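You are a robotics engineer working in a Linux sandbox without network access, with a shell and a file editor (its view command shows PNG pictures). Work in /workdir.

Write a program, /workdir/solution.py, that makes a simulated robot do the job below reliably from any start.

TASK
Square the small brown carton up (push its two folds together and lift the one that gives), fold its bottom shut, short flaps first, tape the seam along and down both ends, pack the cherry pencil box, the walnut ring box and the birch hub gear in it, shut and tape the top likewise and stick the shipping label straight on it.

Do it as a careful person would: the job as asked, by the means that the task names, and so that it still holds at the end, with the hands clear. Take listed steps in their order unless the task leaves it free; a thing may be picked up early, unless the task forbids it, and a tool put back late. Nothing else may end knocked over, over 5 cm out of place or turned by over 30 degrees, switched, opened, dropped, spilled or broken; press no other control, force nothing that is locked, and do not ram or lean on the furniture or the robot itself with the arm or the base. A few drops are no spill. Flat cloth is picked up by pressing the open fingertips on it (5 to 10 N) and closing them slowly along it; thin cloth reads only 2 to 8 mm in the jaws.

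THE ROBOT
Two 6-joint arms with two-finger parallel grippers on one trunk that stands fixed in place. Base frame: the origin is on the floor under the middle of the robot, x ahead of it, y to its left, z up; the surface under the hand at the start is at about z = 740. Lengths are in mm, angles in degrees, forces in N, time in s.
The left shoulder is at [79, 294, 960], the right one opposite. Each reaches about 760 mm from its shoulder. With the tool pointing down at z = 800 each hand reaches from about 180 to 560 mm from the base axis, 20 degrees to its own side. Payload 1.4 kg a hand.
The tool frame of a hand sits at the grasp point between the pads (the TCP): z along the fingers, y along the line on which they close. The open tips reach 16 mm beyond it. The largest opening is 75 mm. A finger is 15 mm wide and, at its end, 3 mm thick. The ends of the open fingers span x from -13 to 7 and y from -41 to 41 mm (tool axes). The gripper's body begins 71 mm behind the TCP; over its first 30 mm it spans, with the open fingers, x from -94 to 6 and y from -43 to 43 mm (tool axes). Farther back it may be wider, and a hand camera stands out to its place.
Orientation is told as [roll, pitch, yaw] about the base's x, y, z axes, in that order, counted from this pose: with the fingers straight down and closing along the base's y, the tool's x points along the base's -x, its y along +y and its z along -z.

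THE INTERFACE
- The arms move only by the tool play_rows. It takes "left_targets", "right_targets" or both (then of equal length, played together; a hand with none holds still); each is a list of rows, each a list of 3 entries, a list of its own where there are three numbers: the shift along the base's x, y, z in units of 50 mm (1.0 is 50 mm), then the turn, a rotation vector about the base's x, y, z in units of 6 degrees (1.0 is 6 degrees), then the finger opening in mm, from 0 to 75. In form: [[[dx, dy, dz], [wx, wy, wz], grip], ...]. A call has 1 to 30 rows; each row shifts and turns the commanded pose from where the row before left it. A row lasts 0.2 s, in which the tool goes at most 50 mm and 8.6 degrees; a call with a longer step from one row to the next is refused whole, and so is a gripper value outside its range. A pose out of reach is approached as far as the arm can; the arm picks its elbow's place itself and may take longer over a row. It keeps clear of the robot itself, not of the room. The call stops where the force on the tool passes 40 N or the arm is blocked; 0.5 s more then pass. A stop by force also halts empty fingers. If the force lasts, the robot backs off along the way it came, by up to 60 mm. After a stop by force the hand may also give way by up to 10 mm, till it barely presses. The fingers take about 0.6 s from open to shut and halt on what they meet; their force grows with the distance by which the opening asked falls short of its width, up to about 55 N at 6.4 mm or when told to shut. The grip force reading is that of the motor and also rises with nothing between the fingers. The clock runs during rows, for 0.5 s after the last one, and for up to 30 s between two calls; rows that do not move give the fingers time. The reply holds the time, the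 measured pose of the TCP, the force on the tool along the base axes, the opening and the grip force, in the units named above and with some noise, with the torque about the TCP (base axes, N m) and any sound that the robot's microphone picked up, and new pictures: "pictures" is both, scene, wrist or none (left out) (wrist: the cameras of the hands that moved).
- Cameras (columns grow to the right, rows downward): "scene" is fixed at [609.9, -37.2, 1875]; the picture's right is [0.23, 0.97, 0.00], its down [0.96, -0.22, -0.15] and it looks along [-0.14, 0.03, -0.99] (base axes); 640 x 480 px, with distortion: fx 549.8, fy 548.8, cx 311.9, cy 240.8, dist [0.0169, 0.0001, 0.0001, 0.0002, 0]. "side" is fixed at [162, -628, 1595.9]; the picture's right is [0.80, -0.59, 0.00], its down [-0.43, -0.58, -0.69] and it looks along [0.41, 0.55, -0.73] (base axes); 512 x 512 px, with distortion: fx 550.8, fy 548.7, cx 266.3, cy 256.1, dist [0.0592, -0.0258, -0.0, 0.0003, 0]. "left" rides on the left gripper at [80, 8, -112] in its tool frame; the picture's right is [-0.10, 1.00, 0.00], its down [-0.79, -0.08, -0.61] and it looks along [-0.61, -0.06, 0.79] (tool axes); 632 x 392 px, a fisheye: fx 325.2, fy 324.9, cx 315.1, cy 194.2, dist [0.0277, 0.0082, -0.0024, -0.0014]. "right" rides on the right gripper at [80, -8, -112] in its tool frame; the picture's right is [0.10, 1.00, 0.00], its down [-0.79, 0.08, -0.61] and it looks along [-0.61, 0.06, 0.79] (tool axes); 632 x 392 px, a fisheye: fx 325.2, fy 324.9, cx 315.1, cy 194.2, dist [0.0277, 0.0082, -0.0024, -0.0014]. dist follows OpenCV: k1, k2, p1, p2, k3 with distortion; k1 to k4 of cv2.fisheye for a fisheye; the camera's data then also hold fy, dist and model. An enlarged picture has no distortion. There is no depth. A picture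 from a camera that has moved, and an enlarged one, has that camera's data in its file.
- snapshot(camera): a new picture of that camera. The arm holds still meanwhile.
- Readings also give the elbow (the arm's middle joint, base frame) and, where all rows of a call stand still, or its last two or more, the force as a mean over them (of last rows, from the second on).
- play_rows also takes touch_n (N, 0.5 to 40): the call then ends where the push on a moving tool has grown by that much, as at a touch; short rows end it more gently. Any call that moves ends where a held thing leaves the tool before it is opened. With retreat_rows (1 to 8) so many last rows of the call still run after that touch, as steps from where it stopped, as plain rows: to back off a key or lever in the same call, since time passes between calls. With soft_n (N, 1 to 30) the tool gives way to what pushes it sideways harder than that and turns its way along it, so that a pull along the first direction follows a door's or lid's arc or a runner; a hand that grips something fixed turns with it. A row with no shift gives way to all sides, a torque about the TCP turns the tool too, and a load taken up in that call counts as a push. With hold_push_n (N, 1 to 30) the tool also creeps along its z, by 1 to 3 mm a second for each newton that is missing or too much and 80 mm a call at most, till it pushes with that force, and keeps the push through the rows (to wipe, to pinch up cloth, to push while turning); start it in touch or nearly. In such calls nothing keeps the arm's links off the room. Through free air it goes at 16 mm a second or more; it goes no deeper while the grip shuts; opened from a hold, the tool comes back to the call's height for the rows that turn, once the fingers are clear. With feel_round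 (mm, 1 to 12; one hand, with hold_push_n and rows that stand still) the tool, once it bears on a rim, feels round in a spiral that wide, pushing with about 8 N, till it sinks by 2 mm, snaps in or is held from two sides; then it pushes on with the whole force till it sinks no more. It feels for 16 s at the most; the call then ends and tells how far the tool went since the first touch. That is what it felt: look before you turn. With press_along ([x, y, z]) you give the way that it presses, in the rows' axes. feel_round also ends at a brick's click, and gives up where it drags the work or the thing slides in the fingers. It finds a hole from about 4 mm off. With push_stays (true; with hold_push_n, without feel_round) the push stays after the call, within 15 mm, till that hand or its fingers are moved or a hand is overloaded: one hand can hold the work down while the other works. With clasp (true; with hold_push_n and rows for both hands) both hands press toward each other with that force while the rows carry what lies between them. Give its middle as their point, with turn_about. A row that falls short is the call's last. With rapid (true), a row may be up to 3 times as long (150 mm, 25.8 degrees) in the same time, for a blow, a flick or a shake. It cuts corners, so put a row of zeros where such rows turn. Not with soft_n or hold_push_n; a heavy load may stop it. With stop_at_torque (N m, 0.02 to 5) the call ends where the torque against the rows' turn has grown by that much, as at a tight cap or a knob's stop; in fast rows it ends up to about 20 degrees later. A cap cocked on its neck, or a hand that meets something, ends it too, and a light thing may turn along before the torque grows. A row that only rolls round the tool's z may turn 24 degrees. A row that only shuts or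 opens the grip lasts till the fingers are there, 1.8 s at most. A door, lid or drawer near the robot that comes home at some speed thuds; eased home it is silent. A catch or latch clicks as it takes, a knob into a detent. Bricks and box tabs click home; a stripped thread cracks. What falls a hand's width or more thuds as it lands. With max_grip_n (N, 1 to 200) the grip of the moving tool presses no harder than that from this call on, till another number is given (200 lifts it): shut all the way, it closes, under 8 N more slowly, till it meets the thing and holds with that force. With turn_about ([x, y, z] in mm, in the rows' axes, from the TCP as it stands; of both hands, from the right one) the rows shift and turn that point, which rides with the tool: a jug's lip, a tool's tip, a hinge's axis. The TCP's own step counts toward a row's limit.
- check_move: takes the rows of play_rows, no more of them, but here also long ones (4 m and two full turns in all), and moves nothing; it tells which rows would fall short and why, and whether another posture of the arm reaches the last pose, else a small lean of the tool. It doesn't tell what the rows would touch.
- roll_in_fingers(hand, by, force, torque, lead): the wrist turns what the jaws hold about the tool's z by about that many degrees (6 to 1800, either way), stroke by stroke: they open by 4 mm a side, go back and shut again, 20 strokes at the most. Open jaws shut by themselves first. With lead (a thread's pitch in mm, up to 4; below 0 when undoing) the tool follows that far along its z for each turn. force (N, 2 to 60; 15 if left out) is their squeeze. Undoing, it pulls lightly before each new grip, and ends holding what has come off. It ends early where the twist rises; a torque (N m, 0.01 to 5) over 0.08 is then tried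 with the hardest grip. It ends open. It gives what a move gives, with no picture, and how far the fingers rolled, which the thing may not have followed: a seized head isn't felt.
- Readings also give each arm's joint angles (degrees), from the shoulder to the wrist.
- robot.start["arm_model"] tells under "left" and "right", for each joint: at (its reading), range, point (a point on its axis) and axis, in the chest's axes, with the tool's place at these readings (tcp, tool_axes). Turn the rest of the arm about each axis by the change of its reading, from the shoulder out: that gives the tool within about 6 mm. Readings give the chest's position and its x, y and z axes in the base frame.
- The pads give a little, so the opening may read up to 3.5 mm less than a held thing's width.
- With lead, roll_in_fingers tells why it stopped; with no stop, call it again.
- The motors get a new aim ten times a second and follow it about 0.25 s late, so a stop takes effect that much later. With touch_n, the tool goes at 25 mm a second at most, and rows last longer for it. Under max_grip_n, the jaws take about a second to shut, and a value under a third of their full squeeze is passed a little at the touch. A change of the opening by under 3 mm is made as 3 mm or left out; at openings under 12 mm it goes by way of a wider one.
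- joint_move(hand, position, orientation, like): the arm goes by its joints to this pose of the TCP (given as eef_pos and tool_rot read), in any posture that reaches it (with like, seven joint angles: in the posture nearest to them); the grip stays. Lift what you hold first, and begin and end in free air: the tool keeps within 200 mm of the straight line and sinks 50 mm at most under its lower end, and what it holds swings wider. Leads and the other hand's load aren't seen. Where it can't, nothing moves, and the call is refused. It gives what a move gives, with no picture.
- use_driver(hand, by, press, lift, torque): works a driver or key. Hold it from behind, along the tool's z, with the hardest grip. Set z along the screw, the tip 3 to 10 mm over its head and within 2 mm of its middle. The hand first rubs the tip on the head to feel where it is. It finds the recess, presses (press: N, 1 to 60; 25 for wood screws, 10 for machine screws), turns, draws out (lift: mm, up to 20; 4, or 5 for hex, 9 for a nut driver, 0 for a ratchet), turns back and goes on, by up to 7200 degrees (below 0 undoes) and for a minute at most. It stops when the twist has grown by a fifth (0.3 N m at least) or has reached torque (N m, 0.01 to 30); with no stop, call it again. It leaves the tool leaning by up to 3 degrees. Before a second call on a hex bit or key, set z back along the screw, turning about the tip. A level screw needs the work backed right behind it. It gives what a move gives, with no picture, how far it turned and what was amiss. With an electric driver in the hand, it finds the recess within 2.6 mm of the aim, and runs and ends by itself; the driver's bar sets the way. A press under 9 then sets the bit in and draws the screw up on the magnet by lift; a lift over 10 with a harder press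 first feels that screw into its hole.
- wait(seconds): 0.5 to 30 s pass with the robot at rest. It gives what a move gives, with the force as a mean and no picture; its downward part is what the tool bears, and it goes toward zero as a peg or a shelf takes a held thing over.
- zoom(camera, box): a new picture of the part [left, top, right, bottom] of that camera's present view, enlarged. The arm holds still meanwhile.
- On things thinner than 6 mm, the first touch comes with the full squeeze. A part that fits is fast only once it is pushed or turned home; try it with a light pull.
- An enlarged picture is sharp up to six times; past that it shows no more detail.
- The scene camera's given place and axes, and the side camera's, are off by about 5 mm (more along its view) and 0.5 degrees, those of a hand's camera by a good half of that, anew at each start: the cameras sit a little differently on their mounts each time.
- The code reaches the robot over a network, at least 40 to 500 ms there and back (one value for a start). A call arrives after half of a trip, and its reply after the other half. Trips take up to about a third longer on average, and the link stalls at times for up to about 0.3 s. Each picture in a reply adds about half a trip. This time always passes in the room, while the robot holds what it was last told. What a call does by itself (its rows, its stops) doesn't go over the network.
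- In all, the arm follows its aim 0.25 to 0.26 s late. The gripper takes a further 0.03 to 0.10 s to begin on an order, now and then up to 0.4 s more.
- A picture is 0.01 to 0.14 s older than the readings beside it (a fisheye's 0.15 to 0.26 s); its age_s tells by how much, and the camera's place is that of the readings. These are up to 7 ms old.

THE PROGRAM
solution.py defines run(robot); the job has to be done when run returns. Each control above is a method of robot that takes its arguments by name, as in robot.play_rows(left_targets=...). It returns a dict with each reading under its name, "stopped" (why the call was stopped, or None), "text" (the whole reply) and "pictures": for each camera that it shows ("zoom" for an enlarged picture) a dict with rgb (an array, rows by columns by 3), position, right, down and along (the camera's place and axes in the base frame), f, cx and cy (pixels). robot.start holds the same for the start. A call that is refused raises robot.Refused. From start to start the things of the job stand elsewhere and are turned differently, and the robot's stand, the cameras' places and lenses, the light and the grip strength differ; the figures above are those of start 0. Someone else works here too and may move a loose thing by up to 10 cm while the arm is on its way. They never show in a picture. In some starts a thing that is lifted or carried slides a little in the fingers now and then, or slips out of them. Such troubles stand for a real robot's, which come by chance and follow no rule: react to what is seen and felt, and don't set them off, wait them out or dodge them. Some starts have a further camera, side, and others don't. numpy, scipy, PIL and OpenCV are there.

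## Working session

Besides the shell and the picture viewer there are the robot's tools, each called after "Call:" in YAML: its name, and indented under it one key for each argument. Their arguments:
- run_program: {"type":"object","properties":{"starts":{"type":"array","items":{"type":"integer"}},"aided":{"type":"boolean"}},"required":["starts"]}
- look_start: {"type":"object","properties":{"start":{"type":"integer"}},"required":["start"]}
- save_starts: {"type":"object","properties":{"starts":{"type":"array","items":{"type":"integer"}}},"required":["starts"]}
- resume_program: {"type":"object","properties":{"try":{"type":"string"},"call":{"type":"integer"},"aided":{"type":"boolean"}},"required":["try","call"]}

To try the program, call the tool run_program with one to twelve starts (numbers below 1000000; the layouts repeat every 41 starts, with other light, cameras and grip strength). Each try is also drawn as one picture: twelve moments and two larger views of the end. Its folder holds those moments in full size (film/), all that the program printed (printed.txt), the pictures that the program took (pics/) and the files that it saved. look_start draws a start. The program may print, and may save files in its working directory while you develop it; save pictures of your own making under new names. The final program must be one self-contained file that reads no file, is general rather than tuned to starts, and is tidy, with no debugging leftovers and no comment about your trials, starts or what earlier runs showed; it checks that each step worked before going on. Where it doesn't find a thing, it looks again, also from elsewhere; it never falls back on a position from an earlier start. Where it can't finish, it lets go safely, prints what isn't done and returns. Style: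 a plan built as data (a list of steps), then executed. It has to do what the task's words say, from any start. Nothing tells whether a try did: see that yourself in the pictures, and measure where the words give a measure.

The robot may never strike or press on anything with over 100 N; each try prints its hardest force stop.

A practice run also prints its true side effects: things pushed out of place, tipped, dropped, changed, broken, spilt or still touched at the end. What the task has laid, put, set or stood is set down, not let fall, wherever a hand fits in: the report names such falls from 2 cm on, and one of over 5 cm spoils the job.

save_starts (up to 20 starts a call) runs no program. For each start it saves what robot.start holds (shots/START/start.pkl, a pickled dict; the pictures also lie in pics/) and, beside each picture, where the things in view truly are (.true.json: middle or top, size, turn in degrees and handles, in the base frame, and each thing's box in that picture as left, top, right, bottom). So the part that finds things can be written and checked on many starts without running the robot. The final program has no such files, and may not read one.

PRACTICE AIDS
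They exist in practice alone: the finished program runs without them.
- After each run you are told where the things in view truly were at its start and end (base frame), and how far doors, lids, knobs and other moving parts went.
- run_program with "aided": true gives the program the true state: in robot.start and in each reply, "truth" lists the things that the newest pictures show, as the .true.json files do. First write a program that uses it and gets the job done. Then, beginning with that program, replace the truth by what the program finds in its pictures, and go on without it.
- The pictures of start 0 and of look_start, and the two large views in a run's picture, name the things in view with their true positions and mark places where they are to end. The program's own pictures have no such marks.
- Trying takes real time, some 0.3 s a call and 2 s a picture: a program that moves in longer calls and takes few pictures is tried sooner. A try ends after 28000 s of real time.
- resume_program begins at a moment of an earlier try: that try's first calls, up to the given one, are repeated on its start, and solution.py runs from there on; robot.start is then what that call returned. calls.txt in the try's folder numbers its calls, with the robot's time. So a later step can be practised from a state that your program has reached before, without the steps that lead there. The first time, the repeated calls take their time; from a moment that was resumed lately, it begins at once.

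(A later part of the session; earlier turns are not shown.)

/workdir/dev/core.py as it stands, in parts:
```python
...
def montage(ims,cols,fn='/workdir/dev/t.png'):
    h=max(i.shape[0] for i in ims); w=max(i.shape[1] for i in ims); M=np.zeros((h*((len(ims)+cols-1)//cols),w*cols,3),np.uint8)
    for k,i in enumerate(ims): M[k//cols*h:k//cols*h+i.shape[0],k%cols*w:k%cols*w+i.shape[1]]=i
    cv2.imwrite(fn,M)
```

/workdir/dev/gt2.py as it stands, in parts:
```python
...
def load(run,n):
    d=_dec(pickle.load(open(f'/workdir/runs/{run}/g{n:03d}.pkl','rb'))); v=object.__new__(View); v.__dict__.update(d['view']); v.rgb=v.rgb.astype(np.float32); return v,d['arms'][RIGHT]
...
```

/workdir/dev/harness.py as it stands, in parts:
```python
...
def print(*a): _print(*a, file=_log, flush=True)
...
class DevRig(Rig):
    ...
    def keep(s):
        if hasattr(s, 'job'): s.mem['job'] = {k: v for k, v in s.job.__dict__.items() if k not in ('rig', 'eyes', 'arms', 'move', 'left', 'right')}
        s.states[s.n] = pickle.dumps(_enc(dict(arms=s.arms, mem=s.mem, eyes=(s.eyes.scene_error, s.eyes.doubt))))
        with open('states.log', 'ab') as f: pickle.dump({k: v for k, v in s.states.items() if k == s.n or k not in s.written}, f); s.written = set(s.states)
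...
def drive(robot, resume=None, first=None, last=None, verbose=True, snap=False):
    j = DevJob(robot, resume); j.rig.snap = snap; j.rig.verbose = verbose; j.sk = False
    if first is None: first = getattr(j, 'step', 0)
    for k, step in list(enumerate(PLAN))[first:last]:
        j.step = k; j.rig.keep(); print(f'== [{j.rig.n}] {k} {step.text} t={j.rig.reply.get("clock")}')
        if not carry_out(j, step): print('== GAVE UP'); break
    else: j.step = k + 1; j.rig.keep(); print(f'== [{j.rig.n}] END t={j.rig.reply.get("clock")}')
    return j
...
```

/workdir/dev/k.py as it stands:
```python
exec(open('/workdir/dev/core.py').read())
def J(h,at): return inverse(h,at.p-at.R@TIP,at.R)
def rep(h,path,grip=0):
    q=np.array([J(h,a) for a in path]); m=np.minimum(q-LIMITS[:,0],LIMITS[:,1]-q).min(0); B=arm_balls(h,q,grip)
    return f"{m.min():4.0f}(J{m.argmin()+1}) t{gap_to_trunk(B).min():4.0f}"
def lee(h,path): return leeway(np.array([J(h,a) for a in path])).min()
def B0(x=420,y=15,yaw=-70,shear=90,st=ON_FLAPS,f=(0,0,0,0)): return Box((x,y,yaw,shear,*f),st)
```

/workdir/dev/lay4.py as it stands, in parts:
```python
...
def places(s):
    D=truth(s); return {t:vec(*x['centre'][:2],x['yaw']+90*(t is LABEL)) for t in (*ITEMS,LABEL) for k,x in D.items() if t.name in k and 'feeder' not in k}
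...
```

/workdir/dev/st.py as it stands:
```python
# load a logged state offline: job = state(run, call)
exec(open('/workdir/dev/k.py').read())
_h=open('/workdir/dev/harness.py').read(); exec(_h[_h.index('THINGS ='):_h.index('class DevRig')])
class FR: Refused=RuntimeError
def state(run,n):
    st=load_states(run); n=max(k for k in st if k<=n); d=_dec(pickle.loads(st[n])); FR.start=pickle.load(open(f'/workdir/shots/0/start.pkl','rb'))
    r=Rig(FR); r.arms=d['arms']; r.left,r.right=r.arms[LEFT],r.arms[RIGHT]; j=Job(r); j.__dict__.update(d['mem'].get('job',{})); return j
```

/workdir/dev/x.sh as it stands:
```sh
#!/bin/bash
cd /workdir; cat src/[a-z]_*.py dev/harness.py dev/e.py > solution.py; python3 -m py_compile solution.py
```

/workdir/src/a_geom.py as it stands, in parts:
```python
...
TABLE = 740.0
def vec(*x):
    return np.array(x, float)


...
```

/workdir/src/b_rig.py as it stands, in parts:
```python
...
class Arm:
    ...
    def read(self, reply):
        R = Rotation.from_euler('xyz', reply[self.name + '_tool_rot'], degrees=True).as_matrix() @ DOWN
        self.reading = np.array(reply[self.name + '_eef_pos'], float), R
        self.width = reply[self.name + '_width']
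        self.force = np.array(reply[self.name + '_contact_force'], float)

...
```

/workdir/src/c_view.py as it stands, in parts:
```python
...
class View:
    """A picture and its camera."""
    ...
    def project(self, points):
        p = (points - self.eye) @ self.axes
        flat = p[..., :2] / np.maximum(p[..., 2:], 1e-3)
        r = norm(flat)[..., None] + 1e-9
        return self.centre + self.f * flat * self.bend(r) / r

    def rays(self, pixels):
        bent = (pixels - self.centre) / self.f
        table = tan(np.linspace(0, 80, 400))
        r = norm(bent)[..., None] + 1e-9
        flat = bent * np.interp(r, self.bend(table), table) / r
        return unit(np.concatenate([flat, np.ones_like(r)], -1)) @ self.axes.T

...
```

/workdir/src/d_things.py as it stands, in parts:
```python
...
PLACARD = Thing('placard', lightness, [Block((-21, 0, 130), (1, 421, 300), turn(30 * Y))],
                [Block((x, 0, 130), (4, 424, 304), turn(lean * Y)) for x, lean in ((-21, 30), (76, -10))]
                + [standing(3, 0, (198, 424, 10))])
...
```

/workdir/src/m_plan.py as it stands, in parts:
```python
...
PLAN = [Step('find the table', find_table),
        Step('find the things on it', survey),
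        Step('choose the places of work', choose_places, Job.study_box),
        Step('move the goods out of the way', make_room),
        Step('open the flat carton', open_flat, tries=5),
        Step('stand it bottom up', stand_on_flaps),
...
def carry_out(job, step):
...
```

View /workdir/dev/t.png

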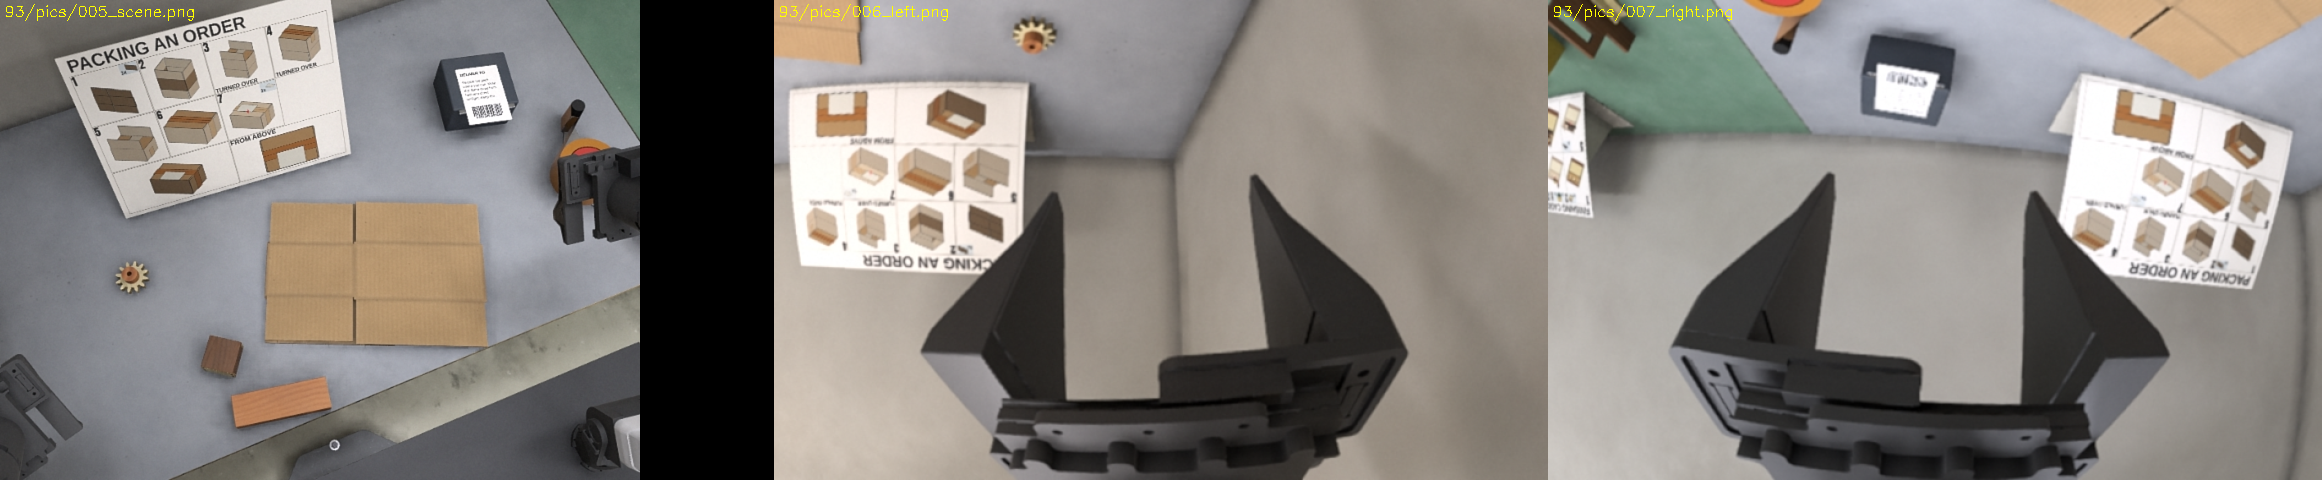

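```bash
cd /workdir && cat > dev/a18.py <<'E'
exec(open('/workdir/dev/st.py').read())
import json, glob
for s in (93,11):
    T=json.load(open(f'/workdir/shots/{s}/pics/000_scene.true.json'))['things']
    print(s,[(t['name'][-14:],t.get('centre') or t.get('middle'),t.get('yaw')) for t in T if 'flap' not in t['name'] and 'wall' not in t['name']])
def V(f):
    d=json.load(open(f[:-4]+'.json')); d['rgb']=cv2.imread(f)[:,:,::-1]; return View(d)
R='/workdir/runs/105_start93/pics/'
v=V(R+'006_left.png')
def on(v,px):
    r=v.rays(np.array(px,float)); return v.eye+r*((TABLE-v.eye[2])/r[...,2:])
print(on(v,[(327,131),(393,0),(360,65)]))
v=V(R+'007_right.png'); print(on(v,[((1812-1548)/1.2245,131/1.2245),((1700-1548)/1.2245,0)]))
v=V(R+'005_scene.png'); print(on(v,[(640,140),(556,0),(640,287),(170,479),(0,130)]))
E
python3 dev/a18.py
```

```text
93 [('rry pencil box', [286.0, 83.0, 757.0], -100.0), (' carton inside', None, -113.0), ('alnut ring box', [389.0, 145.0, 760.0], 145.0), ('birch hub gear', [575.0, 244.0, 754.0], 2.0), ('shipping label', [646.0, -440.0, 815.0], -103.0)]
11 [('rry pencil box', [286.0, 83.0, 757.0], -100.0), (' carton inside', None, -113.0), ('alnut ring box', [389.0, 145.0, 760.0], 145.0), ('birch hub gear', [576.0, 244.0, 754.0], 2.0), ('shipping label', [646.0, -441.0, 815.0], -103.0)]
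[[1037.6  485.7  740. ]
 [ 530.1  514.4  740. ]
 [ 710.3  504.3  740. ]]
[[ 890.8 -681.1  740. ]
 [ 490.6 -689.6  740. ]]
[[ 486.5 -700.6  740. ]
 [ 829.3 -715.3  740. ]
 [ 240.8 -547.8  740. ]
 [ 244.   290.6  740. ]
 [ 950.1  402.9  740. ]]
```

```bash
cd /workdir && cat > dev/e.py <<'E'
def exp(robot):
    j = drive(robot, last=1, verbose=False)
    print('TABLE', j.table, 'PLACARD', j.places[PLACARD], j.eyes.last[2].tolist())
    for k in range(1, 5):
        j.step = k; print(f'== [{j.rig.n}] {k} {PLAN[k].text}')
        carry_out(j, PLAN[k]); print({t.name: p for t, p in j.places.items()})
    j.step = 5; j.rig.keep()
E
bash dev/x.sh; cat src/f_form.py | sed -n 1,140p
```

```text
# ----------------------------------------------------------------------------- forming the carton

FORMING = 410, 0, -75                                   # where the tube is stood to be squared
OPENED = 14                                             # from this angle on a finger fits into the lying tube


def on_flat(hand, place, point, up=0, push=STILL):
    """The shut fingertips on a point of the flat carton, leaning as far as the arm's reach asks."""
    p = vec(*place[:2], TABLE + 10 + up) + turn(place[2] * Z) @ point
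    way = p - vec(60, 300 * SIDE[hand], p[2])
    return At(p, tool(yaw_of(way), np.interp(norm(way), (250, 400, 680), (-10, 12, 48))), 0, push)


def next_stroke(job):
    """Places that bring the flat carton nearer to its goal, past the things around it; none once it is there."""
    now = job.box.numbers[:3]
    off = (job.opening_place - now) * (1, 1, 0) + wrap(job.opening_place[2] - now[2]) * Z
    room = job.room(FLAT_CARTON.balls, now)
    if (np.abs(off) < (11, 15, 5)).all():
        return []
    steps = np.array([off * LEVEL + aside + a * np.clip(off[2], -42, 42) * Z
                      for aside in grid(90, 15) for a in np.linspace(0, 1, 7)])
    parts = np.linspace(0, 1, 7)
    least = np.min([job.room(FLAT_CARTON.balls, now + t * steps) for t in parts[1:]], 0)
    cost = norm((off - steps) * (1, 1, 4)) + 20 * np.maximum(min(room, job.room(FLAT_CARTON.balls, now + off), 15) - 2 - least, 0)
    return [now + t * steps[cost.argmin()] for t in parts]


def slide_flat(job):
    """Slides the flat carton under the fingertips of both hands to where it can be opened."""
    def touching(place, *how):
        line = heading(-90 - (places[0][2] + places[-1][2]) / 2)
        return {hand: on_flat(hand, place, -SIDE[hand] * line / np.abs(line / (145, 98, 1)).max(), *how) for hand in HANDS}

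    def dragging(before, place):
        ways = {hand: at.p - touching(before)[hand].p for hand, at in touching(place).items()}
        return {hand: At(at.p, at.R, push=4 * ways[hand] / max(norm(ways[hand]), 2) - 7 * Z)
                for hand, at in touching(place).items()}

    for _ in range(8):
        if not (places := next_stroke(job)):
            return
        if norm(job.approach(lambda box: touching(box.numbers[:3], 70)).numbers[:3] - places[0]) > 12:
            continue
        job.move(15, **touching(places[0], 15))
        job.move(5, **touching(places[0]))
        job.move(rows=4, **touching(places[0], 0, -7 * Z))
        job.move(10, **together(*map(dragging, places, places[1:])))
        for _ in range(2):
            lags = {hand: (at.p - job.arms[hand].now.p) * LEVEL for hand, at in touching(places[-1]).items()}
            if max(map(norm, lags.values())) > 6:
                job.move(10, **{hand: At(job.arms[hand].goal.p + np.clip(lag, -20, 20)) for hand, lag in lags.items()})
        job.move(rows=3, **touching(places[-1]))
        job.move(15, **touching(places[-1], 70))
        job.box = flat_box(*places[-1])
        job.park(*HANDS)
        job.find_box(*HANDS, free=HANDS)
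    raise Fault('the flat carton does not follow the fingers')


def at_fold(box, hand, out, up):
    """The shut fingers beyond one fold of the flat carton, their flat side toward it."""
    inward, lean = SIDE[hand] * box.u, 30 * (hand == LEFT)
    return At(box.middle * LEVEL - (186 + out) * inward + (TABLE + up) * Z, aim(tan(lean) * inward - Z, box.up), 0, STILL)


def open_flat(job):
    """Pushes the two folds together and lifts the right one, so that the carton opens into a tube."""
    def pressing(force):
        return At(foot, push=max(force - 7, 6) * u - 18 * Z)

    def lifting(angle, force=0, out=6):
        return At(corner + (out + WIDTH * cos(angle)) * u + (1 + WIDTH * sin(angle) - np.interp(angle, (10, 60), (0, 18))) * Z,
                  aim(-tan(np.interp(angle, (28, 70, 90), (0, 5, 20))) * u - Z, box.up), 0, -force * u)

    if job.box.shear > OPENED:
        return
    slide_flat(job)
    box = job.approach(lambda box: {hand: at_fold(box, hand, 20, 90) for hand in HANDS})
    job.move(**{hand: at_fold(box, hand, 20, 35) for hand in HANDS})
    if norm(job.find_box(*HANDS).middle - box.middle) > 20:
        raise Fault('the carton has been moved')
    box = job.box
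    u, out = box.u, {LEFT: 10, RIGHT: 16}
    job.move(**{hand: at_fold(box, hand, out[hand], 12) for hand in HANDS})
    job.move(3, rows=5, **{hand: [at_fold(box, hand, out[hand], -3), At(push=-5 * Z)] for hand in HANDS})
    for hand in HANDS:
        job.eyes.touched(hand, TABLE)
    foot = job.left.now.p
    job.move(8, rows=3, left=pressing(0), right=[at_fold(box, RIGHT, -4, 4), At(at_fold(box, RIGHT, -8, 3.5).p, push=-12 * u)])
    job.rig.rest()
    tip, most = job.right.now.p, 29 - 5 * (job.attempt % 2)
    corner = box.middle * LEVEL + max(TABLE, tip[2] - 4) * Z + ((tip - box.middle) @ u - WIDTH - 3) * u
    angles = 2, 2.5, 3, 3.5, *np.arange(4, 9, 0.7), 11, 13, 16, *range(20, 86, 5)
    forces = np.interp(angles, (1.5, 4, 9, 16, 25, 35, 60, 75), (13, most, most, 22, 14, 10, 4, 2))
    job.move(left=[*map(pressing, forces)], right=[*map(lifting, angles, forces)])
    job.rig.rest()
    job.move(right=[*map(lifting, (70, 55, 40, 25)), lifting(20, out=46), raised(lifting(20, out=46), 110)])
    job.move(rows=3, left=At(push=STILL))
    job.move(left=At(job.left.goal.p - 25 * u + 110 * Z))
    middle = corner - (LENGTH - WIDTH * cos(26)) / 2 * u
    job.box = box.but(x=middle[0], y=middle[1], shear=26)
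    if job.find_box(*HANDS, free=HANDS, shear=10).shear < OPENED:
        raise Fault('the carton stayed flat')


def stand_on_flaps(job):
    """Pinches the upper bottom flap of the lying tube and swings the tube onto its top flaps."""
    def swinging(angle, way, up=0, grip=None, back=0):
        box, end = job.box, job.box.but(ON_FLAPS, **dict(zip(NUMBERS, FORMING)))
        u = heading(box.yaw + way * (end.yaw - box.yaw))
        rim = turn(-angle * u) @ np.cross(u, Z)
        hinge = (1 - way) * (box.crease(FAR)[0] - 40 * box.u) + way * (end.crease(FAR)[0] - 40 * end.u)
        hinge[2] = TABLE + (HEIGHT + FLAP) * sin(angle) + (5 + WIDTH * sin(box.shear)) * cos(angle) + up
        inward = -turn(-max(45 - angle, 0) * u) @ rim
        return At(hinge + 52 * rim - back * inward, aim(inward + tan(30) * u, -u), grip, STILL)

    if job.box.stance == ON_FLAPS:
        return
    job.park(RIGHT)
    job.approach(lambda box: {LEFT: swinging(0, 0, 50, 54, 22)}, shear=3)
    job.move(left=swinging(0, 0, -6, 54, 22))
    job.move(10, left=swinging(0, 0, -2, 54, -8))
    job.move(rows=5, left=swinging(0, 0, 18, 0, -4))
    if job.left.width < 1.2:
        raise Fault('the fingers missed the bottom flap')
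    job.move(20, left=[swinging(45, 0.1, 25), swinging(62, 0.6, 25), swinging(90, 1, 25)])
    job.move(8, left=swinging(90, 1, -1))
    job.box = job.box.but(ON_FLAPS, **dict(zip(NUMBERS, FORMING)))
    job.let_go(LEFT)
    job.study_box([LEFT], 1, shear=5)


def on_diagonal(box, shear, out=0, up=0, force=0):
    """The sides of the shut fingers on the two sharp corners of the standing tube."""
    diagonal, poses = unit(LENGTH * box.u + WIDTH * box.s), {}
    ahead = cos(52) * np.cross(Z, diagonal) - sin(52) * Z
    half = np.hypot(LENGTH + WIDTH * cos(shear), WIDTH * sin(shear)) / 2
    for hand in HANDS:
```

Call:
run_program:
  starts: [93,101,100,91]

```text
start 93: the program ran to its end; ended at 272 s after 145 calls; force stops 0; side effects: none; picture: runs/107_start93/film.png
truly, at the start (base frame, mm): cherry pencil box middle [286.0, 83.0, 757.0], turned -100.0 degrees; small brown carton inside top [421.0, -57.0, 818.0], turned -113.0 degrees; walnut ring box middle [389.0, 145.0, 760.0], turned 145.0 degrees; birch hub gear middle [575.0, 244.0, 754.0], turned 2.0 degrees; shipping label middle [646.0, -440.0, 815.0], turned -103.0 degrees; small brown carton back bottom flap middle [322.0, -177.0, 751.0], turned to 0.0 degrees (shut 90.0, open 0.0); small brown carton right bottom flap middle [311.0, -211.0, 744.0], turned to -0.0 degrees (shut 90.0, open 0.0); small brown carton left bottom flap middle [398.0, -8.0, 748.0], turned to 0.0 degrees (shut 90.0, open 0.0); small brown carton front bottom flap middle [380.0, -39.0, 742.0], turned to 0.0 degrees (shut 90.0, open 0.0); small brown carton back wall middle [403.0, -212.0, 751.0], turned to 178.0 degrees (shut 90.0, open 0.0); small brown carton right wall middle [390.0,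 -244.0, 744.0], turned to 2.0 degrees (shut 90.0, open 0.0); small brown carton left wall middle [476.0, -42.0, 748.0], turned to 2.0 degrees (shut 90.0, open 0.0); small brown carton back top flap middle [485.0, -247.0, 751.0], turned to 0.0 degrees (shut 90.0, open 0.0); small brown carton right top flap middle [468.0, -278.0, 744.0], turned to -0.0 degrees (shut 90.0, open 0.0); small brown carton front top flap middle [544.0, -109.0, 742.0], turned to 0.0 degrees (shut 90.0, open 0.0); small brown carton left top flap middle [554.0, -75.0, 748.0], turned to 0.0 degrees (shut 90.0, open 0.0)
truly, at the end (base frame, mm): small brown carton middle [427.0, 34.0, 742.0], turned -83.0 degrees; cherry pencil box middle [421.0, 418.0, 757.0], turned 1.0 degrees; small brown carton inside top [382.0, 29.0, 818.0], turned -83.0 degrees; walnut ring box middle [424.0, 316.0, 760.0], turned 90.0 degrees; birch hub gear middle [575.0, 244.0, 754.0], turned 2.0 degrees; shipping label middle [646.0, -440.0, 815.0], turned -103.0 degrees; small brown carton left wall middle [421.0, 80.0, 784.0], turned to 30.8 degrees (shut 90.0, open 0.0); small brown carton left bottom flap middle [337.0, 70.0, 784.0], turned to 0.0 degrees (shut 90.0, open 0.0); small brown carton left top flap middle [505.0, 91.0, 784.0], turned to 0.0 degrees (shut 90.0, open 0.0); small brown carton right wall middle [448.0, -140.0, 781.0], turned to 30.8 degrees (shut 90.0, open 0.0); small brown carton back wall middle [442.0, -94.0, 823.0], turned to 149.2 degrees (shut 90.0, open 0.0); small brown carton right top flap middle [532.0, -130.0, 780.0], turned to -0.0 degrees (shut 90.0, open 0.0); small brown carton right bottom flap middle [364.0, -150.0, 780.0], turned to 0.0 degrees (shut 90.0, open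 0.0); small brown carton front bottom flap middle [338.0, 23.0, 742.0], turned to 0.1 degrees (shut 90.0, open 0.0); small brown carton front top flap middle [515.0, 45.0, 742.0], turned to 0.1 degrees (shut 90.0, open 0.0); small brown carton back top flap middle [530.0, -83.0, 823.0], turned to 0.0 degrees (shut 90.0, open 0.0)
truly, parts that move: small brown carton back bottom flap turns from 90 (shut) to 0 (open) degrees: 0 at the start, 0 to 0 on the way, 0 at the end; small brown carton right bottom flap turns from 90 (shut) to 0 (open) degrees: -0 at the start, -0 to -0 on the way, 0 at the end; small brown carton left bottom flap turns from 90 (shut) to 0 (open) degrees: 0 at the start, 0 to 0 on the way, 0 at the end; small brown carton front bottom flap turns from 90 (shut) to 0 (open) degrees: 0 at the start, 0 to 0.1 on the way, 0.1 at the end; small brown carton back wall turns from 90 (shut) to 0 (open) degrees: 178 at the start, 93.8 to 178 on the way, 149.2 at the end; small brown carton right wall turns from 90 (shut) to 0 (open) degrees: 2 at the start, 2 to 86.2 on the way, 30.8 at the end; small brown carton left wall turns from 90 (shut) to 0 (open) degrees: 2 at the start, 2 to 86.2 on the way, 30.8 at the end; small brown carton back top flap turns from 90 (shut) to 0 (open) degrees: 0 at the start, 0 to 0 on the way, 0 at the end

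start 101: the program ran to its end; ended at 238 s after 127 calls; force stops 0; side effects: none; picture: runs/107_start101/film.png
truly, at the start (base frame, mm): cherry pencil box middle [381.0, 326.0, 757.0], turned -28.0 degrees; small brown carton inside top [372.0, -130.0, 818.0], turned -121.0 degrees; walnut ring box middle [274.0, 215.0, 760.0], turned 105.0 degrees; birch hub gear middle [516.0, 223.0, 754.0], turned 151.0 degrees; shipping label middle [575.0, -403.0, 815.0], turned -116.0 degrees; small brown carton front bottom flap middle [334.0, -107.0, 742.0], turned to 0.0 degrees (shut 90.0, open 0.0); small brown carton left bottom flap middle [356.0, -79.0, 748.0], turned to 0.0 degrees (shut 90.0, open 0.0); small brown carton back bottom flap middle [257.0, -236.0, 751.0], turned to 0.0 degrees (shut 90.0, open 0.0); small brown carton left wall middle [429.0, -123.0, 748.0], turned to 2.0 degrees (shut 90.0, open 0.0); small brown carton back wall middle [333.0, -282.0, 751.0], turned to 178.0 degrees (shut 90.0, open 0.0); small brown carton right bottom flap middle [242.0, -268.0, 744.0], turned to -0.0 degrees (shut 90.0, open 0.0); small brown carton right wall middle [315.0, -312.0, 744.0], turned to 2.0 degrees (shut 90.0, open 0.0); small brown carton left top flap middle [501.0, -167.0, 748.0], turned to 0.0 degrees (shut 90.0, open 0.0); small brown carton front top flap middle [486.0, -199.0, 742.0], turned to 0.0 degrees (shut 90.0, open 0.0); small brown carton back top flap middle [409.0, -328.0, 751.0], turned to 0.0 degrees (shut 90.0, open 0.0); small brown carton right top flap middle [388.0, -356.0, 744.0], turned to -0.0 degrees (shut 90.0, open 0.0)
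truly, at the end (base frame, mm): small brown carton middle [421.0, 33.0, 742.0], turned -86.0 degrees; cherry pencil box middle [381.0, 326.0, 757.0], turned -28.0 degrees; small brown carton inside top [377.0, 30.0, 818.0], turned -86.0 degrees; walnut ring box middle [440.0, 412.0, 760.0], turned 177.0 degrees; birch hub gear middle [516.0, 223.0, 754.0], turned 151.0 degrees; shipping label middle [575.0, -403.0, 815.0], turned -116.0 degrees; small brown carton left wall middle [417.0, 80.0, 785.0], turned to 31.5 degrees (shut 90.0, open 0.0); small brown carton left top flap middle [502.0, 87.0, 785.0], turned to 0.0 degrees (shut 90.0, open 0.0); small brown carton left bottom flap middle [333.0, 74.0, 785.0], turned to 0.0 degrees (shut 90.0, open 0.0); small brown carton right wall middle [435.0, -141.0, 781.0], turned to 31.5 degrees (shut 90.0, open 0.0); small brown carton back wall middle [431.0, -94.0, 824.0], turned to 148.5 degrees (shut 90.0, open 0.0); small brown carton right top flap middle [519.0, -134.0, 781.0], turned to 0.0 degrees (shut 90.0, open 0.0); small brown carton right bottom flap middle [350.0, -148.0, 781.0], turned to 0.0 degrees (shut 90.0, open 0.0); small brown carton front top flap middle [510.0, 40.0, 742.0], turned to 0.1 degrees (shut 90.0, open 0.0); small brown carton front bottom flap middle [333.0, 26.0, 742.0], turned to 0.1 degrees (shut 90.0, open 0.0); small brown carton back top flap middle [520.0, -87.0, 824.0], turned to 0.0 degrees (shut 90.0, open 0.0)
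truly, parts that move: small brown carton front bottom flap turns from 90 (shut) to 0 (open) degrees: 0 at the start, 0 to 0.1 on the way, 0.1 at the end; small brown carton left bottom flap turns from 90 (shut) to 0 (open) degrees: 0 at the start, 0 to 0 on the way, 0 at the end; small brown carton back bottom flap turns from 90 (shut) to 0 (open) degrees: 0 at the start, 0 to 0 on the way, 0 at the end; small brown carton left wall turns from 90 (shut) to 0 (open) degrees: 2 at the start, 2 to 86.7 on the way, 31.5 at the end; small brown carton back wall turns from 90 (shut) to 0 (open) degrees: 178 at the start, 93.3 to 178 on the way, 148.5 at the end; small brown carton right bottom flap turns from 90 (shut) to 0 (open) degrees: -0 at the start, -0 to -0 on the way, 0 at the end; small brown carton right wall turns from 90 (shut) to 0 (open) degrees: 2 at the start, 2 to 86.7 on the way, 31.5 at the end; small brown carton left top flap turns from 90 (shut) to 0 (open) degrees: 0 at the start, 0 to 0 on the way, 0 at the end

start 100: the program ran to its end; ended at 160 s after 88 calls; force stops 0; side effects: none; picture: runs/107_start100/film.png
truly, at the start (base frame, mm): small brown carton middle [461.0, 125.0, 742.0], turned -55.0 degrees; cherry pencil box middle [523.0, 449.0, 757.0], turned -53.0 degrees; small brown carton inside top [424.0, 99.0, 818.0], turned -55.0 degrees; walnut ring box middle [588.0, 313.0, 760.0], turned 156.0 degrees; birch hub gear middle [643.0, 196.0, 754.0], turned 112.0 degrees; shipping label middle [596.0, -261.0, 815.0], turned -78.0 degrees; small brown carton front bottom flap middle [388.0, 73.0, 742.0], turned to 0.0 degrees (shut 90.0, open 0.0); small brown carton left bottom flap middle [371.0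, 104.0, 748.0], turned to 0.0 degrees (shut 90.0, open 0.0); small brown carton left wall middle [441.0, 153.0, 748.0], turned to 2.0 degrees (shut 90.0, open 0.0); small brown carton back bottom flap middle [475.0, -49.0, 751.0], turned to 0.0 degrees (shut 90.0, open 0.0); small brown carton left top flap middle [510.0, 202.0, 748.0], turned to 0.0 degrees (shut 90.0, open 0.0); small brown carton right bottom flap middle [498.0, -76.0, 744.0], turned to -0.0 degrees (shut 90.0, open 0.0); small brown carton front top flap middle [533.0, 176.0, 742.0], turned to 0.0 degrees (shut 90.0, open 0.0); small brown carton back wall middle [547.0, 2.0, 751.0], turned to 178.0 degrees (shut 90.0, open 0.0); small brown carton right wall middle [568.0, -27.0, 744.0], turned to 2.0 degrees (shut 90.0, open 0.0); small brown carton back top flap middle [620.0, 53.0, 751.0], turned to 0.0 degrees (shut 90.0, open 0.0)
truly, at the end (base frame, mm): small brown carton middle [424.0, 113.0, 742.0], turned -86.0 degrees; cherry pencil box middle [523.0, 449.0, 757.0], turned -53.0 degrees; small brown carton inside top [379.0, 109.0, 818.0], turned -86.0 degrees; walnut ring box middle [588.0, 313.0, 760.0], turned 156.0 degrees; birch hub gear middle [643.0, 196.0, 754.0], turned 112.0 degrees; shipping label middle [596.0, -261.0, 815.0], turned -78.0 degrees; small brown carton left wall middle [420.0, 160.0, 785.0], turned to 32.0 degrees (shut 90.0, open 0.0); small brown carton left bottom flap middle [336.0, 154.0, 785.0], turned to 0.0 degrees (shut 90.0, open 0.0); small brown carton left top flap middle [505.0, 166.0, 785.0], turned to 0.0 degrees (shut 90.0, open 0.0); small brown carton right wall middle [437.0, -61.0, 782.0], turned to 32.0 degrees (shut 90.0, open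 0.0); small brown carton back wall middle [433.0, -14.0, 825.0], turned to 148.0 degrees (shut 90.0, open 0.0); small brown carton right bottom flap middle [352.0, -68.0, 782.0], turned to 0.0 degrees (shut 90.0, open 0.0); small brown carton right top flap middle [522.0, -55.0, 782.0], turned to 0.0 degrees (shut 90.0, open 0.0); small brown carton front bottom flap middle [335.0, 106.0, 742.0], turned to 0.2 degrees (shut 90.0, open 0.0); small brown carton front top flap middle [513.0, 119.0, 742.0], turned to 0.2 degrees (shut 90.0, open 0.0); small brown carton back bottom flap middle [345.0, -21.0, 825.0], turned to 0.4 degrees (shut 90.0, open 0.0)
truly, parts that move: small brown carton front bottom flap turns from 90 (shut) to 0 (open) degrees: 0 at the start, 0 to 0.2 on the way, 0.2 at the end; small brown carton left bottom flap turns from 90 (shut) to 0 (open) degrees: 0 at the start, 0 to 0 on the way, 0 at the end; small brown carton left wall turns from 90 (shut) to 0 (open) degrees: 2 at the start, 2 to 86.4 on the way, 32 at the end; small brown carton back bottom flap turns from 90 (shut) to 0 (open) degrees: 0 at the start, 0 to 0.4 on the way, 0.4 at the end; small brown carton left top flap turns from 90 (shut) to 0 (open) degrees: 0 at the start, 0 to 0 on the way, 0 at the end; small brown carton right bottom flap turns from 90 (shut) to 0 (open) degrees: -0 at the start, -0 to -0 on the way, 0 at the end; small brown carton front top flap turns from 90 (shut) to 0 (open) degrees: 0 at the start, 0 to 0.2 on the way, 0.2 at the end; small brown carton back wall turns from 90 (shut) to 0 (open) degrees: 178 at the start, 93.6 to 178 on the way, 148 at the end

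start 91: the program ran to its end; ended at 266 s after 143 calls; force stops 0; side effects: none; picture: runs/107_start91/film.png
truly, at the start (base frame, mm): cherry pencil box middle [346.0, 322.0, 757.0], turned -127.0 degrees; small brown carton inside top [323.0, -139.0, 818.0], turned -107.0 degrees; walnut ring box middle [285.0, 51.0, 760.0], turned 59.0 degrees; birch hub gear middle [540.0, -79.0, 754.0], turned 153.0 degrees; shipping label middle [538.0, -456.0, 815.0], turned -122.0 degrees; small brown carton back wall middle [323.0, -295.0, 751.0], turned to 178.0 degrees (shut 90.0, open 0.0); small brown carton back bottom flap middle [238.0, -270.0, 751.0], turned to 0.0 degrees (shut 90.0, open 0.0); small brown carton back top flap middle [408.0, -320.0, 751.0], turned to 0.0 degrees (shut 90.0, open 0.0); small brown carton left bottom flap middle [295.0, -93.0, 748.0], turned to 0.0 degrees (shut 90.0, open 0.0); small brown carton front bottom flap middle [281.0, -126.0, 742.0], turned to 0.0 degrees (shut 90.0, open 0.0); small brown carton left wall middle [376.0, -118.0, 748.0], turned to 2.0 degrees (shut 90.0, open 0.0); small brown carton front top flap middle [451.0, -177.0, 742.0], turned to 0.0 degrees (shut 90.0, open 0.0); small brown carton left top flap middle [457.0, -142.0, 748.0], turned to 0.0 degrees (shut 90.0, open 0.0); red tape gun middle [342.0, -525.0, 769.0], turned -4.0 degrees; label feeder middle [560.0, -469.0, 777.0], turned -122.0 degrees; carton leaflet middle [707.0, -100.0, 873.0], turned -93.0 degrees
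truly, at the end (base frame, mm): small brown carton middle [420.0, 36.0, 742.0], turned -83.0 degrees; cherry pencil box middle [346.0, 322.0, 757.0], turned -127.0 degrees; small brown carton inside top [376.0, 31.0, 818.0], turned -83.0 degrees; walnut ring box middle [461.0, 301.0, 760.0], turned 179.0 degrees; birch hub gear middle [486.0, 402.0, 754.0], turned -180.0 degrees; shipping label middle [538.0, -456.0, 815.0], turned -122.0 degrees; small brown carton left wall middle [415.0, 83.0, 785.0], turned to 31.8 degrees (shut 90.0, open 0.0); small brown carton left bottom flap middle [330.0, 73.0, 785.0], turned to 0.0 degrees (shut 90.0, open 0.0); small brown carton left top flap middle [499.0, 93.0, 785.0], turned to 0.0 degrees (shut 90.0, open 0.0); small brown carton right wall middle [440.0, -138.0, 782.0], turned to 31.8 degrees (shut 90.0, open 0.0); small brown carton back wall middle [435.0, -90.0, 825.0], turned to 148.2 degrees (shut 90.0, open 0.0); small brown carton right top flap middle [524.0, -128.0, 782.0], turned to 0.0 degrees (shut 90.0, open 0.0); small brown carton right bottom flap middle [356.0, -147.0, 782.0], turned to -0.0 degrees (shut 90.0, open 0.0); small brown carton front bottom flap middle [332.0, 26.0, 742.0], turned to 0.0 degrees (shut 90.0, open 0.0); small brown carton front top flap middle [508.0, 46.0, 742.0], turned to 0.1 degrees (shut 90.0, open 0.0); small brown carton back top flap middle [523.0, -80.0, 825.0], turned to 0.0 degrees (shut 90.0, open 0.0)
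truly, parts that move: small brown carton back wall turns from 90 (shut) to 0 (open) degrees: 178 at the start, 93.6 to 178 on the way, 148.2 at the end; small brown carton back bottom flap turns from 90 (shut) to 0 (open) degrees: 0 at the start, 0 to 0 on the way, 0 at the end; small brown carton back top flap turns from 90 (shut) to 0 (open) degrees: 0 at the start, 0 to 0 on the way, 0 at the end; small brown carton left bottom flap turns from 90 (shut) to 0 (open) degrees: 0 at the start, 0 to 0 on the way, 0 at the end; small brown carton front bottom flap turns from 90 (shut) to 0 (open) degrees: 0 at the start, 0 to 0 on the way, 0 at the end; small brown carton left wall turns from 90 (shut) to 0 (open) degrees: 2 at the start, 2 to 86.4 on the way, 31.8 at the end; small brown carton front top flap turns from 90 (shut) to 0 (open) degrees: 0 at the start, 0 to 0.1 on the way, 0.1 at the end; small brown carton left top flap turns from 90 (shut) to 0 (open) degrees: 0 at the start, 0 to 0 on the way, 0 at the end
```

```bash
cd /workdir && for s in 93 101 100 91; do echo "--- $s"; grep -E "TABLE|==|Could|>>|\{'" runs/107_start$s/log.txt | sed 's/array//g' | cut -c1-260; done
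```

```text
--- 93
== [0] 0 find the table t=0.0
== [6] END t=None
TABLE [594.2 -104.2 -0.1] PLACARD [766.6 6.5 -4.1] [[42, 41], [27, 25], [33, 30]]
== [6] 1 find the things on it
{'placard': ([766.6, 6.5, -4.1]), 'tape gun': ([423.2, -565.9, 11.5]), 'label': ([643.8, -441.6, -13.4]), 'pencil box': ([284.9, 82.6, 79.5]), 'ring box': ([387, 144.3, 54.8]), 'hub gear': ([574, 243.1, 1.6])}
== [46] 2 choose the places of work
{'placard': ([766.6, 6.5, -4.1]), 'tape gun': ([423.2, -565.9, 11.5]), 'label': ([643.8, -441.6, -13.4]), 'pencil box': ([284.9, 82.6, 79.5]), 'ring box': ([387, 144.3, 54.8]), 'hub gear': ([574, 243.1, 1.6])}
== [61] 3 move the goods out of the way
{'placard': ([766.6, 6.5, -4.1]), 'tape gun': ([423.2, -565.9, 11.5]), 'label': ([643.8, -441.6, -13.4]), 'hub gear': ([574, 243.1, 1.6]), 'ring box': ([420, 320, 0]), 'pencil box': ([420, 420, 0])}
== [100] 4 open the flat carton
{'placard': ([766.6, 6.5, -4.1]), 'tape gun': ([423.2, -565.9, 11.5]), 'label': ([643.8, -441.6, -13.4]), 'hub gear': ([574, 243.1, 1.6]), 'ring box': ([420, 320, 0]), 'pencil box': ([420, 420, 0])}
--- 101
== [0] 0 find the table t=0.0
== [6] END t=None
TABLE [502.9 -106.5 0.4] PLACARD [703.5 -17.9 7.2] [[77, 65], [21, 14], [28, 4]]
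== [6] 1 find the things on it
{'placard': ([703.5, -17.9, 7.2]), 'tape gun': ([349.2, -538.5, 17.4]), 'label': ([584.3, -401, -25.7]), 'pencil box': ([389.7, 327.6, 151.9]), 'ring box': ([282.3, 217.5, 15.3]), 'hub gear': ([523.7, 226.4, 0.8])}
== [28] 2 choose the places of work
{'placard': ([703.5, -17.9, 7.2]), 'tape gun': ([349.2, -538.5, 17.4]), 'label': ([584.3, -401, -25.7]), 'pencil box': ([389.7, 327.6, 151.9]), 'ring box': ([282.3, 217.5, 15.3]), 'hub gear': ([523.7, 226.4, 0.8])}
== [43] 3 move the goods out of the way
{'placard': ([703.5, -17.9, 7.2]), 'tape gun': ([349.2, -538.5, 17.4]), 'label': ([584.3, -401, -25.7]), 'pencil box': ([389.7, 327.6, 151.9]), 'hub gear': ([523.7, 226.4, 0.8]), 'ring box': ([440, 420, 0])}
== [62] 4 open the flat carton
{'placard': ([703.5, -17.9, 7.2]), 'tape gun': ([349.2, -538.5, 17.4]), 'label': ([584.3, -401, -25.7]), 'pencil box': ([389.7, 327.6, 151.9]), 'hub gear': ([523.7, 226.4, 0.8]), 'ring box': ([440, 420, 0])}
--- 100
== [0] 0 find the table t=0.0
== [6] END t=None
TABLE [641.7 44.1 0.3] PLACARD [824.4 115.1 3.7] [[69, 69], [35, 21], [33, 31]]
== [6] 1 find the things on it
{'placard': ([824.4, 115.1, 3.7]), 'tape gun': ([485, -420.8, 7.3]), 'label': ([594.3, -262.3, 11.9]), 'pencil box': ([519.3, 447.2, 126.8]), 'ring box': ([584.9, 312.2, 66.5]), 'hub gear': ([640.7, 195.1, 21.8])}
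== [28] 2 choose the places of work
{'placard': ([824.4, 115.1, 3.7]), 'tape gun': ([485, -420.8, 7.3]), 'label': ([594.3, -262.3, 11.9]), 'pencil box': ([519.3, 447.2, 126.8]), 'ring box': ([584.9, 312.2, 66.5]), 'hub gear': ([640.7, 195.1, 21.8])}
== [43] 3 move the goods out of the way
{'placard': ([824.4, 115.1, 3.7]), 'tape gun': ([485, -420.8, 7.3]), 'label': ([594.3, -262.3, 11.9]), 'pencil box': ([519.3, 447.2, 126.8]), 'ring box': ([584.9, 312.2, 66.5]), 'hub gear': ([640.7, 195.1, 21.8])}
== [43] 4 open the flat carton
{'placard': ([824.4, 115.1, 3.7]), 'tape gun': ([485, -420.8, 7.3]), 'label': ([594.3, -262.3, 11.9]), 'pencil box': ([519.3, 447.2, 126.8]), 'ring box': ([584.9, 312.2, 66.5]), 'hub gear': ([640.7, 195.1, 21.8])}
--- 91
== [0] 0 find the table t=0.0
== [6] END t=None
TABLE [493.2 -103.7 0.5] PLACARD [708.5 -97.9 -2.7] [[32, 31], [23, 23], [27, 25]]
== [6] 1 find the things on it
{'placard': ([708.5, -97.9, -2.7]), 'tape gun': ([341.9, -527.3, -2.6]), 'label': ([537, -456.6, -31.6]), 'pencil box': ([342.5, 320.2, 53.2]), 'ring box': ([281.8, 49.7, 59.6]), 'hub gear': ([537, -79.7, 3.5])}
== [44] 2 choose the places of work
{'placard': ([708.5, -97.9, -2.7]), 'tape gun': ([341.9, -527.3, -2.6]), 'label': ([537, -456.6, -31.6]), 'pencil box': ([342.5, 320.2, 53.2]), 'ring box': ([281.8, 49.7, 59.6]), 'hub gear': ([537, -79.7, 3.5])}
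== [59] 3 move the goods out of the way
{'placard': ([708.5, -97.9, -2.7]), 'tape gun': ([341.9, -527.3, -2.6]), 'label': ([537, -456.6, -31.6]), 'pencil box': ([342.5, 320.2, 53.2]), 'ring box': ([460, 300, 0]), 'hub gear': ([480, 400, 0])}
== [98] 4 open the flat carton
{'placard': ([708.5, -97.9, -2.7]), 'tape gun': ([341.9, -527.3, -2.6]), 'label': ([537, -456.6, -31.6]), 'pencil box': ([342.5, 320.2, 53.2]), 'ring box': ([460, 300, 0]), 'hub gear': ([480, 400, 0])}
```

```bash
cd /workdir && cat > dev/a19.py <<'E'
exec(open('/workdir/dev/st.py').read())
import json, glob
R='/workdir/runs/105_start93/'
d=json.load(open(R+'pics/005_scene.json')); ims=[]
for f in ('05_218s','09_719s','10_798s','11_919s'):
    im=cv2.imread(R+'film/'+f+'.png'); im=cv2.resize(im,(640,480)); d['rgb']=im; v=View(d)
    for p,c in (((421,418,757),(0,255,0)),((329,456,757),(0,0,255))):
        cv2.circle(im,tuple(int(x) for x in v.project(vec(*p))),5,c,-1)
    cv2.putText(im,f,(4,260),0,.6,(0,255,255),1); ims.append(cv2.resize(im[240:,:320],None,fx=1.5,fy=1.5))
montage(ims,4)
E
python3 dev/a19.py; sed -n '430,600p' runs/105_start93/calls.txt | awk '{printf "%s:%s:%s ", $1,$2,$4}' | cut -c1-2500
```

```text
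430:749.8:wait 431:750.6:play_rows 432:751.9:wait 433:752.7:play_rows 434:754.2:play_rows 435:755.8:play_rows 436:757.1:wait 437:760.6:play_rows 438:761.9:wait 439:766.0:play_rows 440:767.3:wait 441:771.0:play_rows 442:772.3:wait 443:775.6:play_rows 444:776.9:wait 445:778.6:play_rows 446:780.3:play_rows 447:781.6:wait 448:781.8:zoom 449:782.0:snapshot 450:782.2:snapshot 451:783.6:snapshot 452:783.8:snapshot 453:786.0:play_rows 454:787.3:wait 455:787.4:zoom 456:787.6:snapshot 457:791.2:play_rows 458:792.5:wait 459:793.3:play_rows 460:794.6:wait 461:795.5:play_rows 462:796.8:wait 463:797.6:play_rows 464:798.9:wait 465:799.1:zoom 466:799.3:snapshot 467:802.8:play_rows 468:804.2:wait 469:805.8:play_rows 470:808.2:play_rows 471:812.2:play_rows 472:813.5:wait 473:813.6:zoom 474:813.8:snapshot 475:816.8:play_rows 476:818.1:wait 477:819.0:play_rows 478:820.3:wait 479:821.1:play_rows 480:822.4:wait 481:823.3:play_rows 482:824.9:play_rows 483:826.2:wait 484:828.3:play_rows 485:830.9:play_rows 486:832.2:wait 487:833.3:play_rows 488:834.7:play_rows 489:839.2:play_rows 490:843.3:play_rows 491:844.6:wait 492:844.7:zoom 493:844.9:snapshot 494:849.8:play_rows 495:851.1:wait 496:851.2:zoom 497:851.4:snapshot 498:856.2:play_rows 499:857.5:wait 500:859.2:play_rows 501:861.6:play_rows 502:866.0:play_rows 503:867.3:wait 504:867.4:zoom 505:867.6:snapshot 506:870.3:play_rows 507:871.6:wait 508:872.4:play_rows 509:873.8:wait 510:874.6:play_rows 511:875.9:wait 512:877.5:play_rows 513:878.9:wait 514:880.9:play_rows 515:883.6:play_rows 516:884.9:wait 517:886.0:play_rows 518:887.4:play_rows 519:892.0:play_rows 520:895.8:play_rows 521:897.2:wait 522:897.4:zoom 523:897.6:snapshot 524:901.7:play_rows 525:902.9:play_rows 526:904.6:play_rows 527:906.0:play_rows 528:908.3:play_rows 529:910.2:play_rows 530:911.5:wait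 531:911.6:zoom 532:913.5:play_rows 533:914.7:play_rows 534:916.0:wait 535:916.1:zoom 536:918.0:play_rows 537:919.2:play_rows 
```

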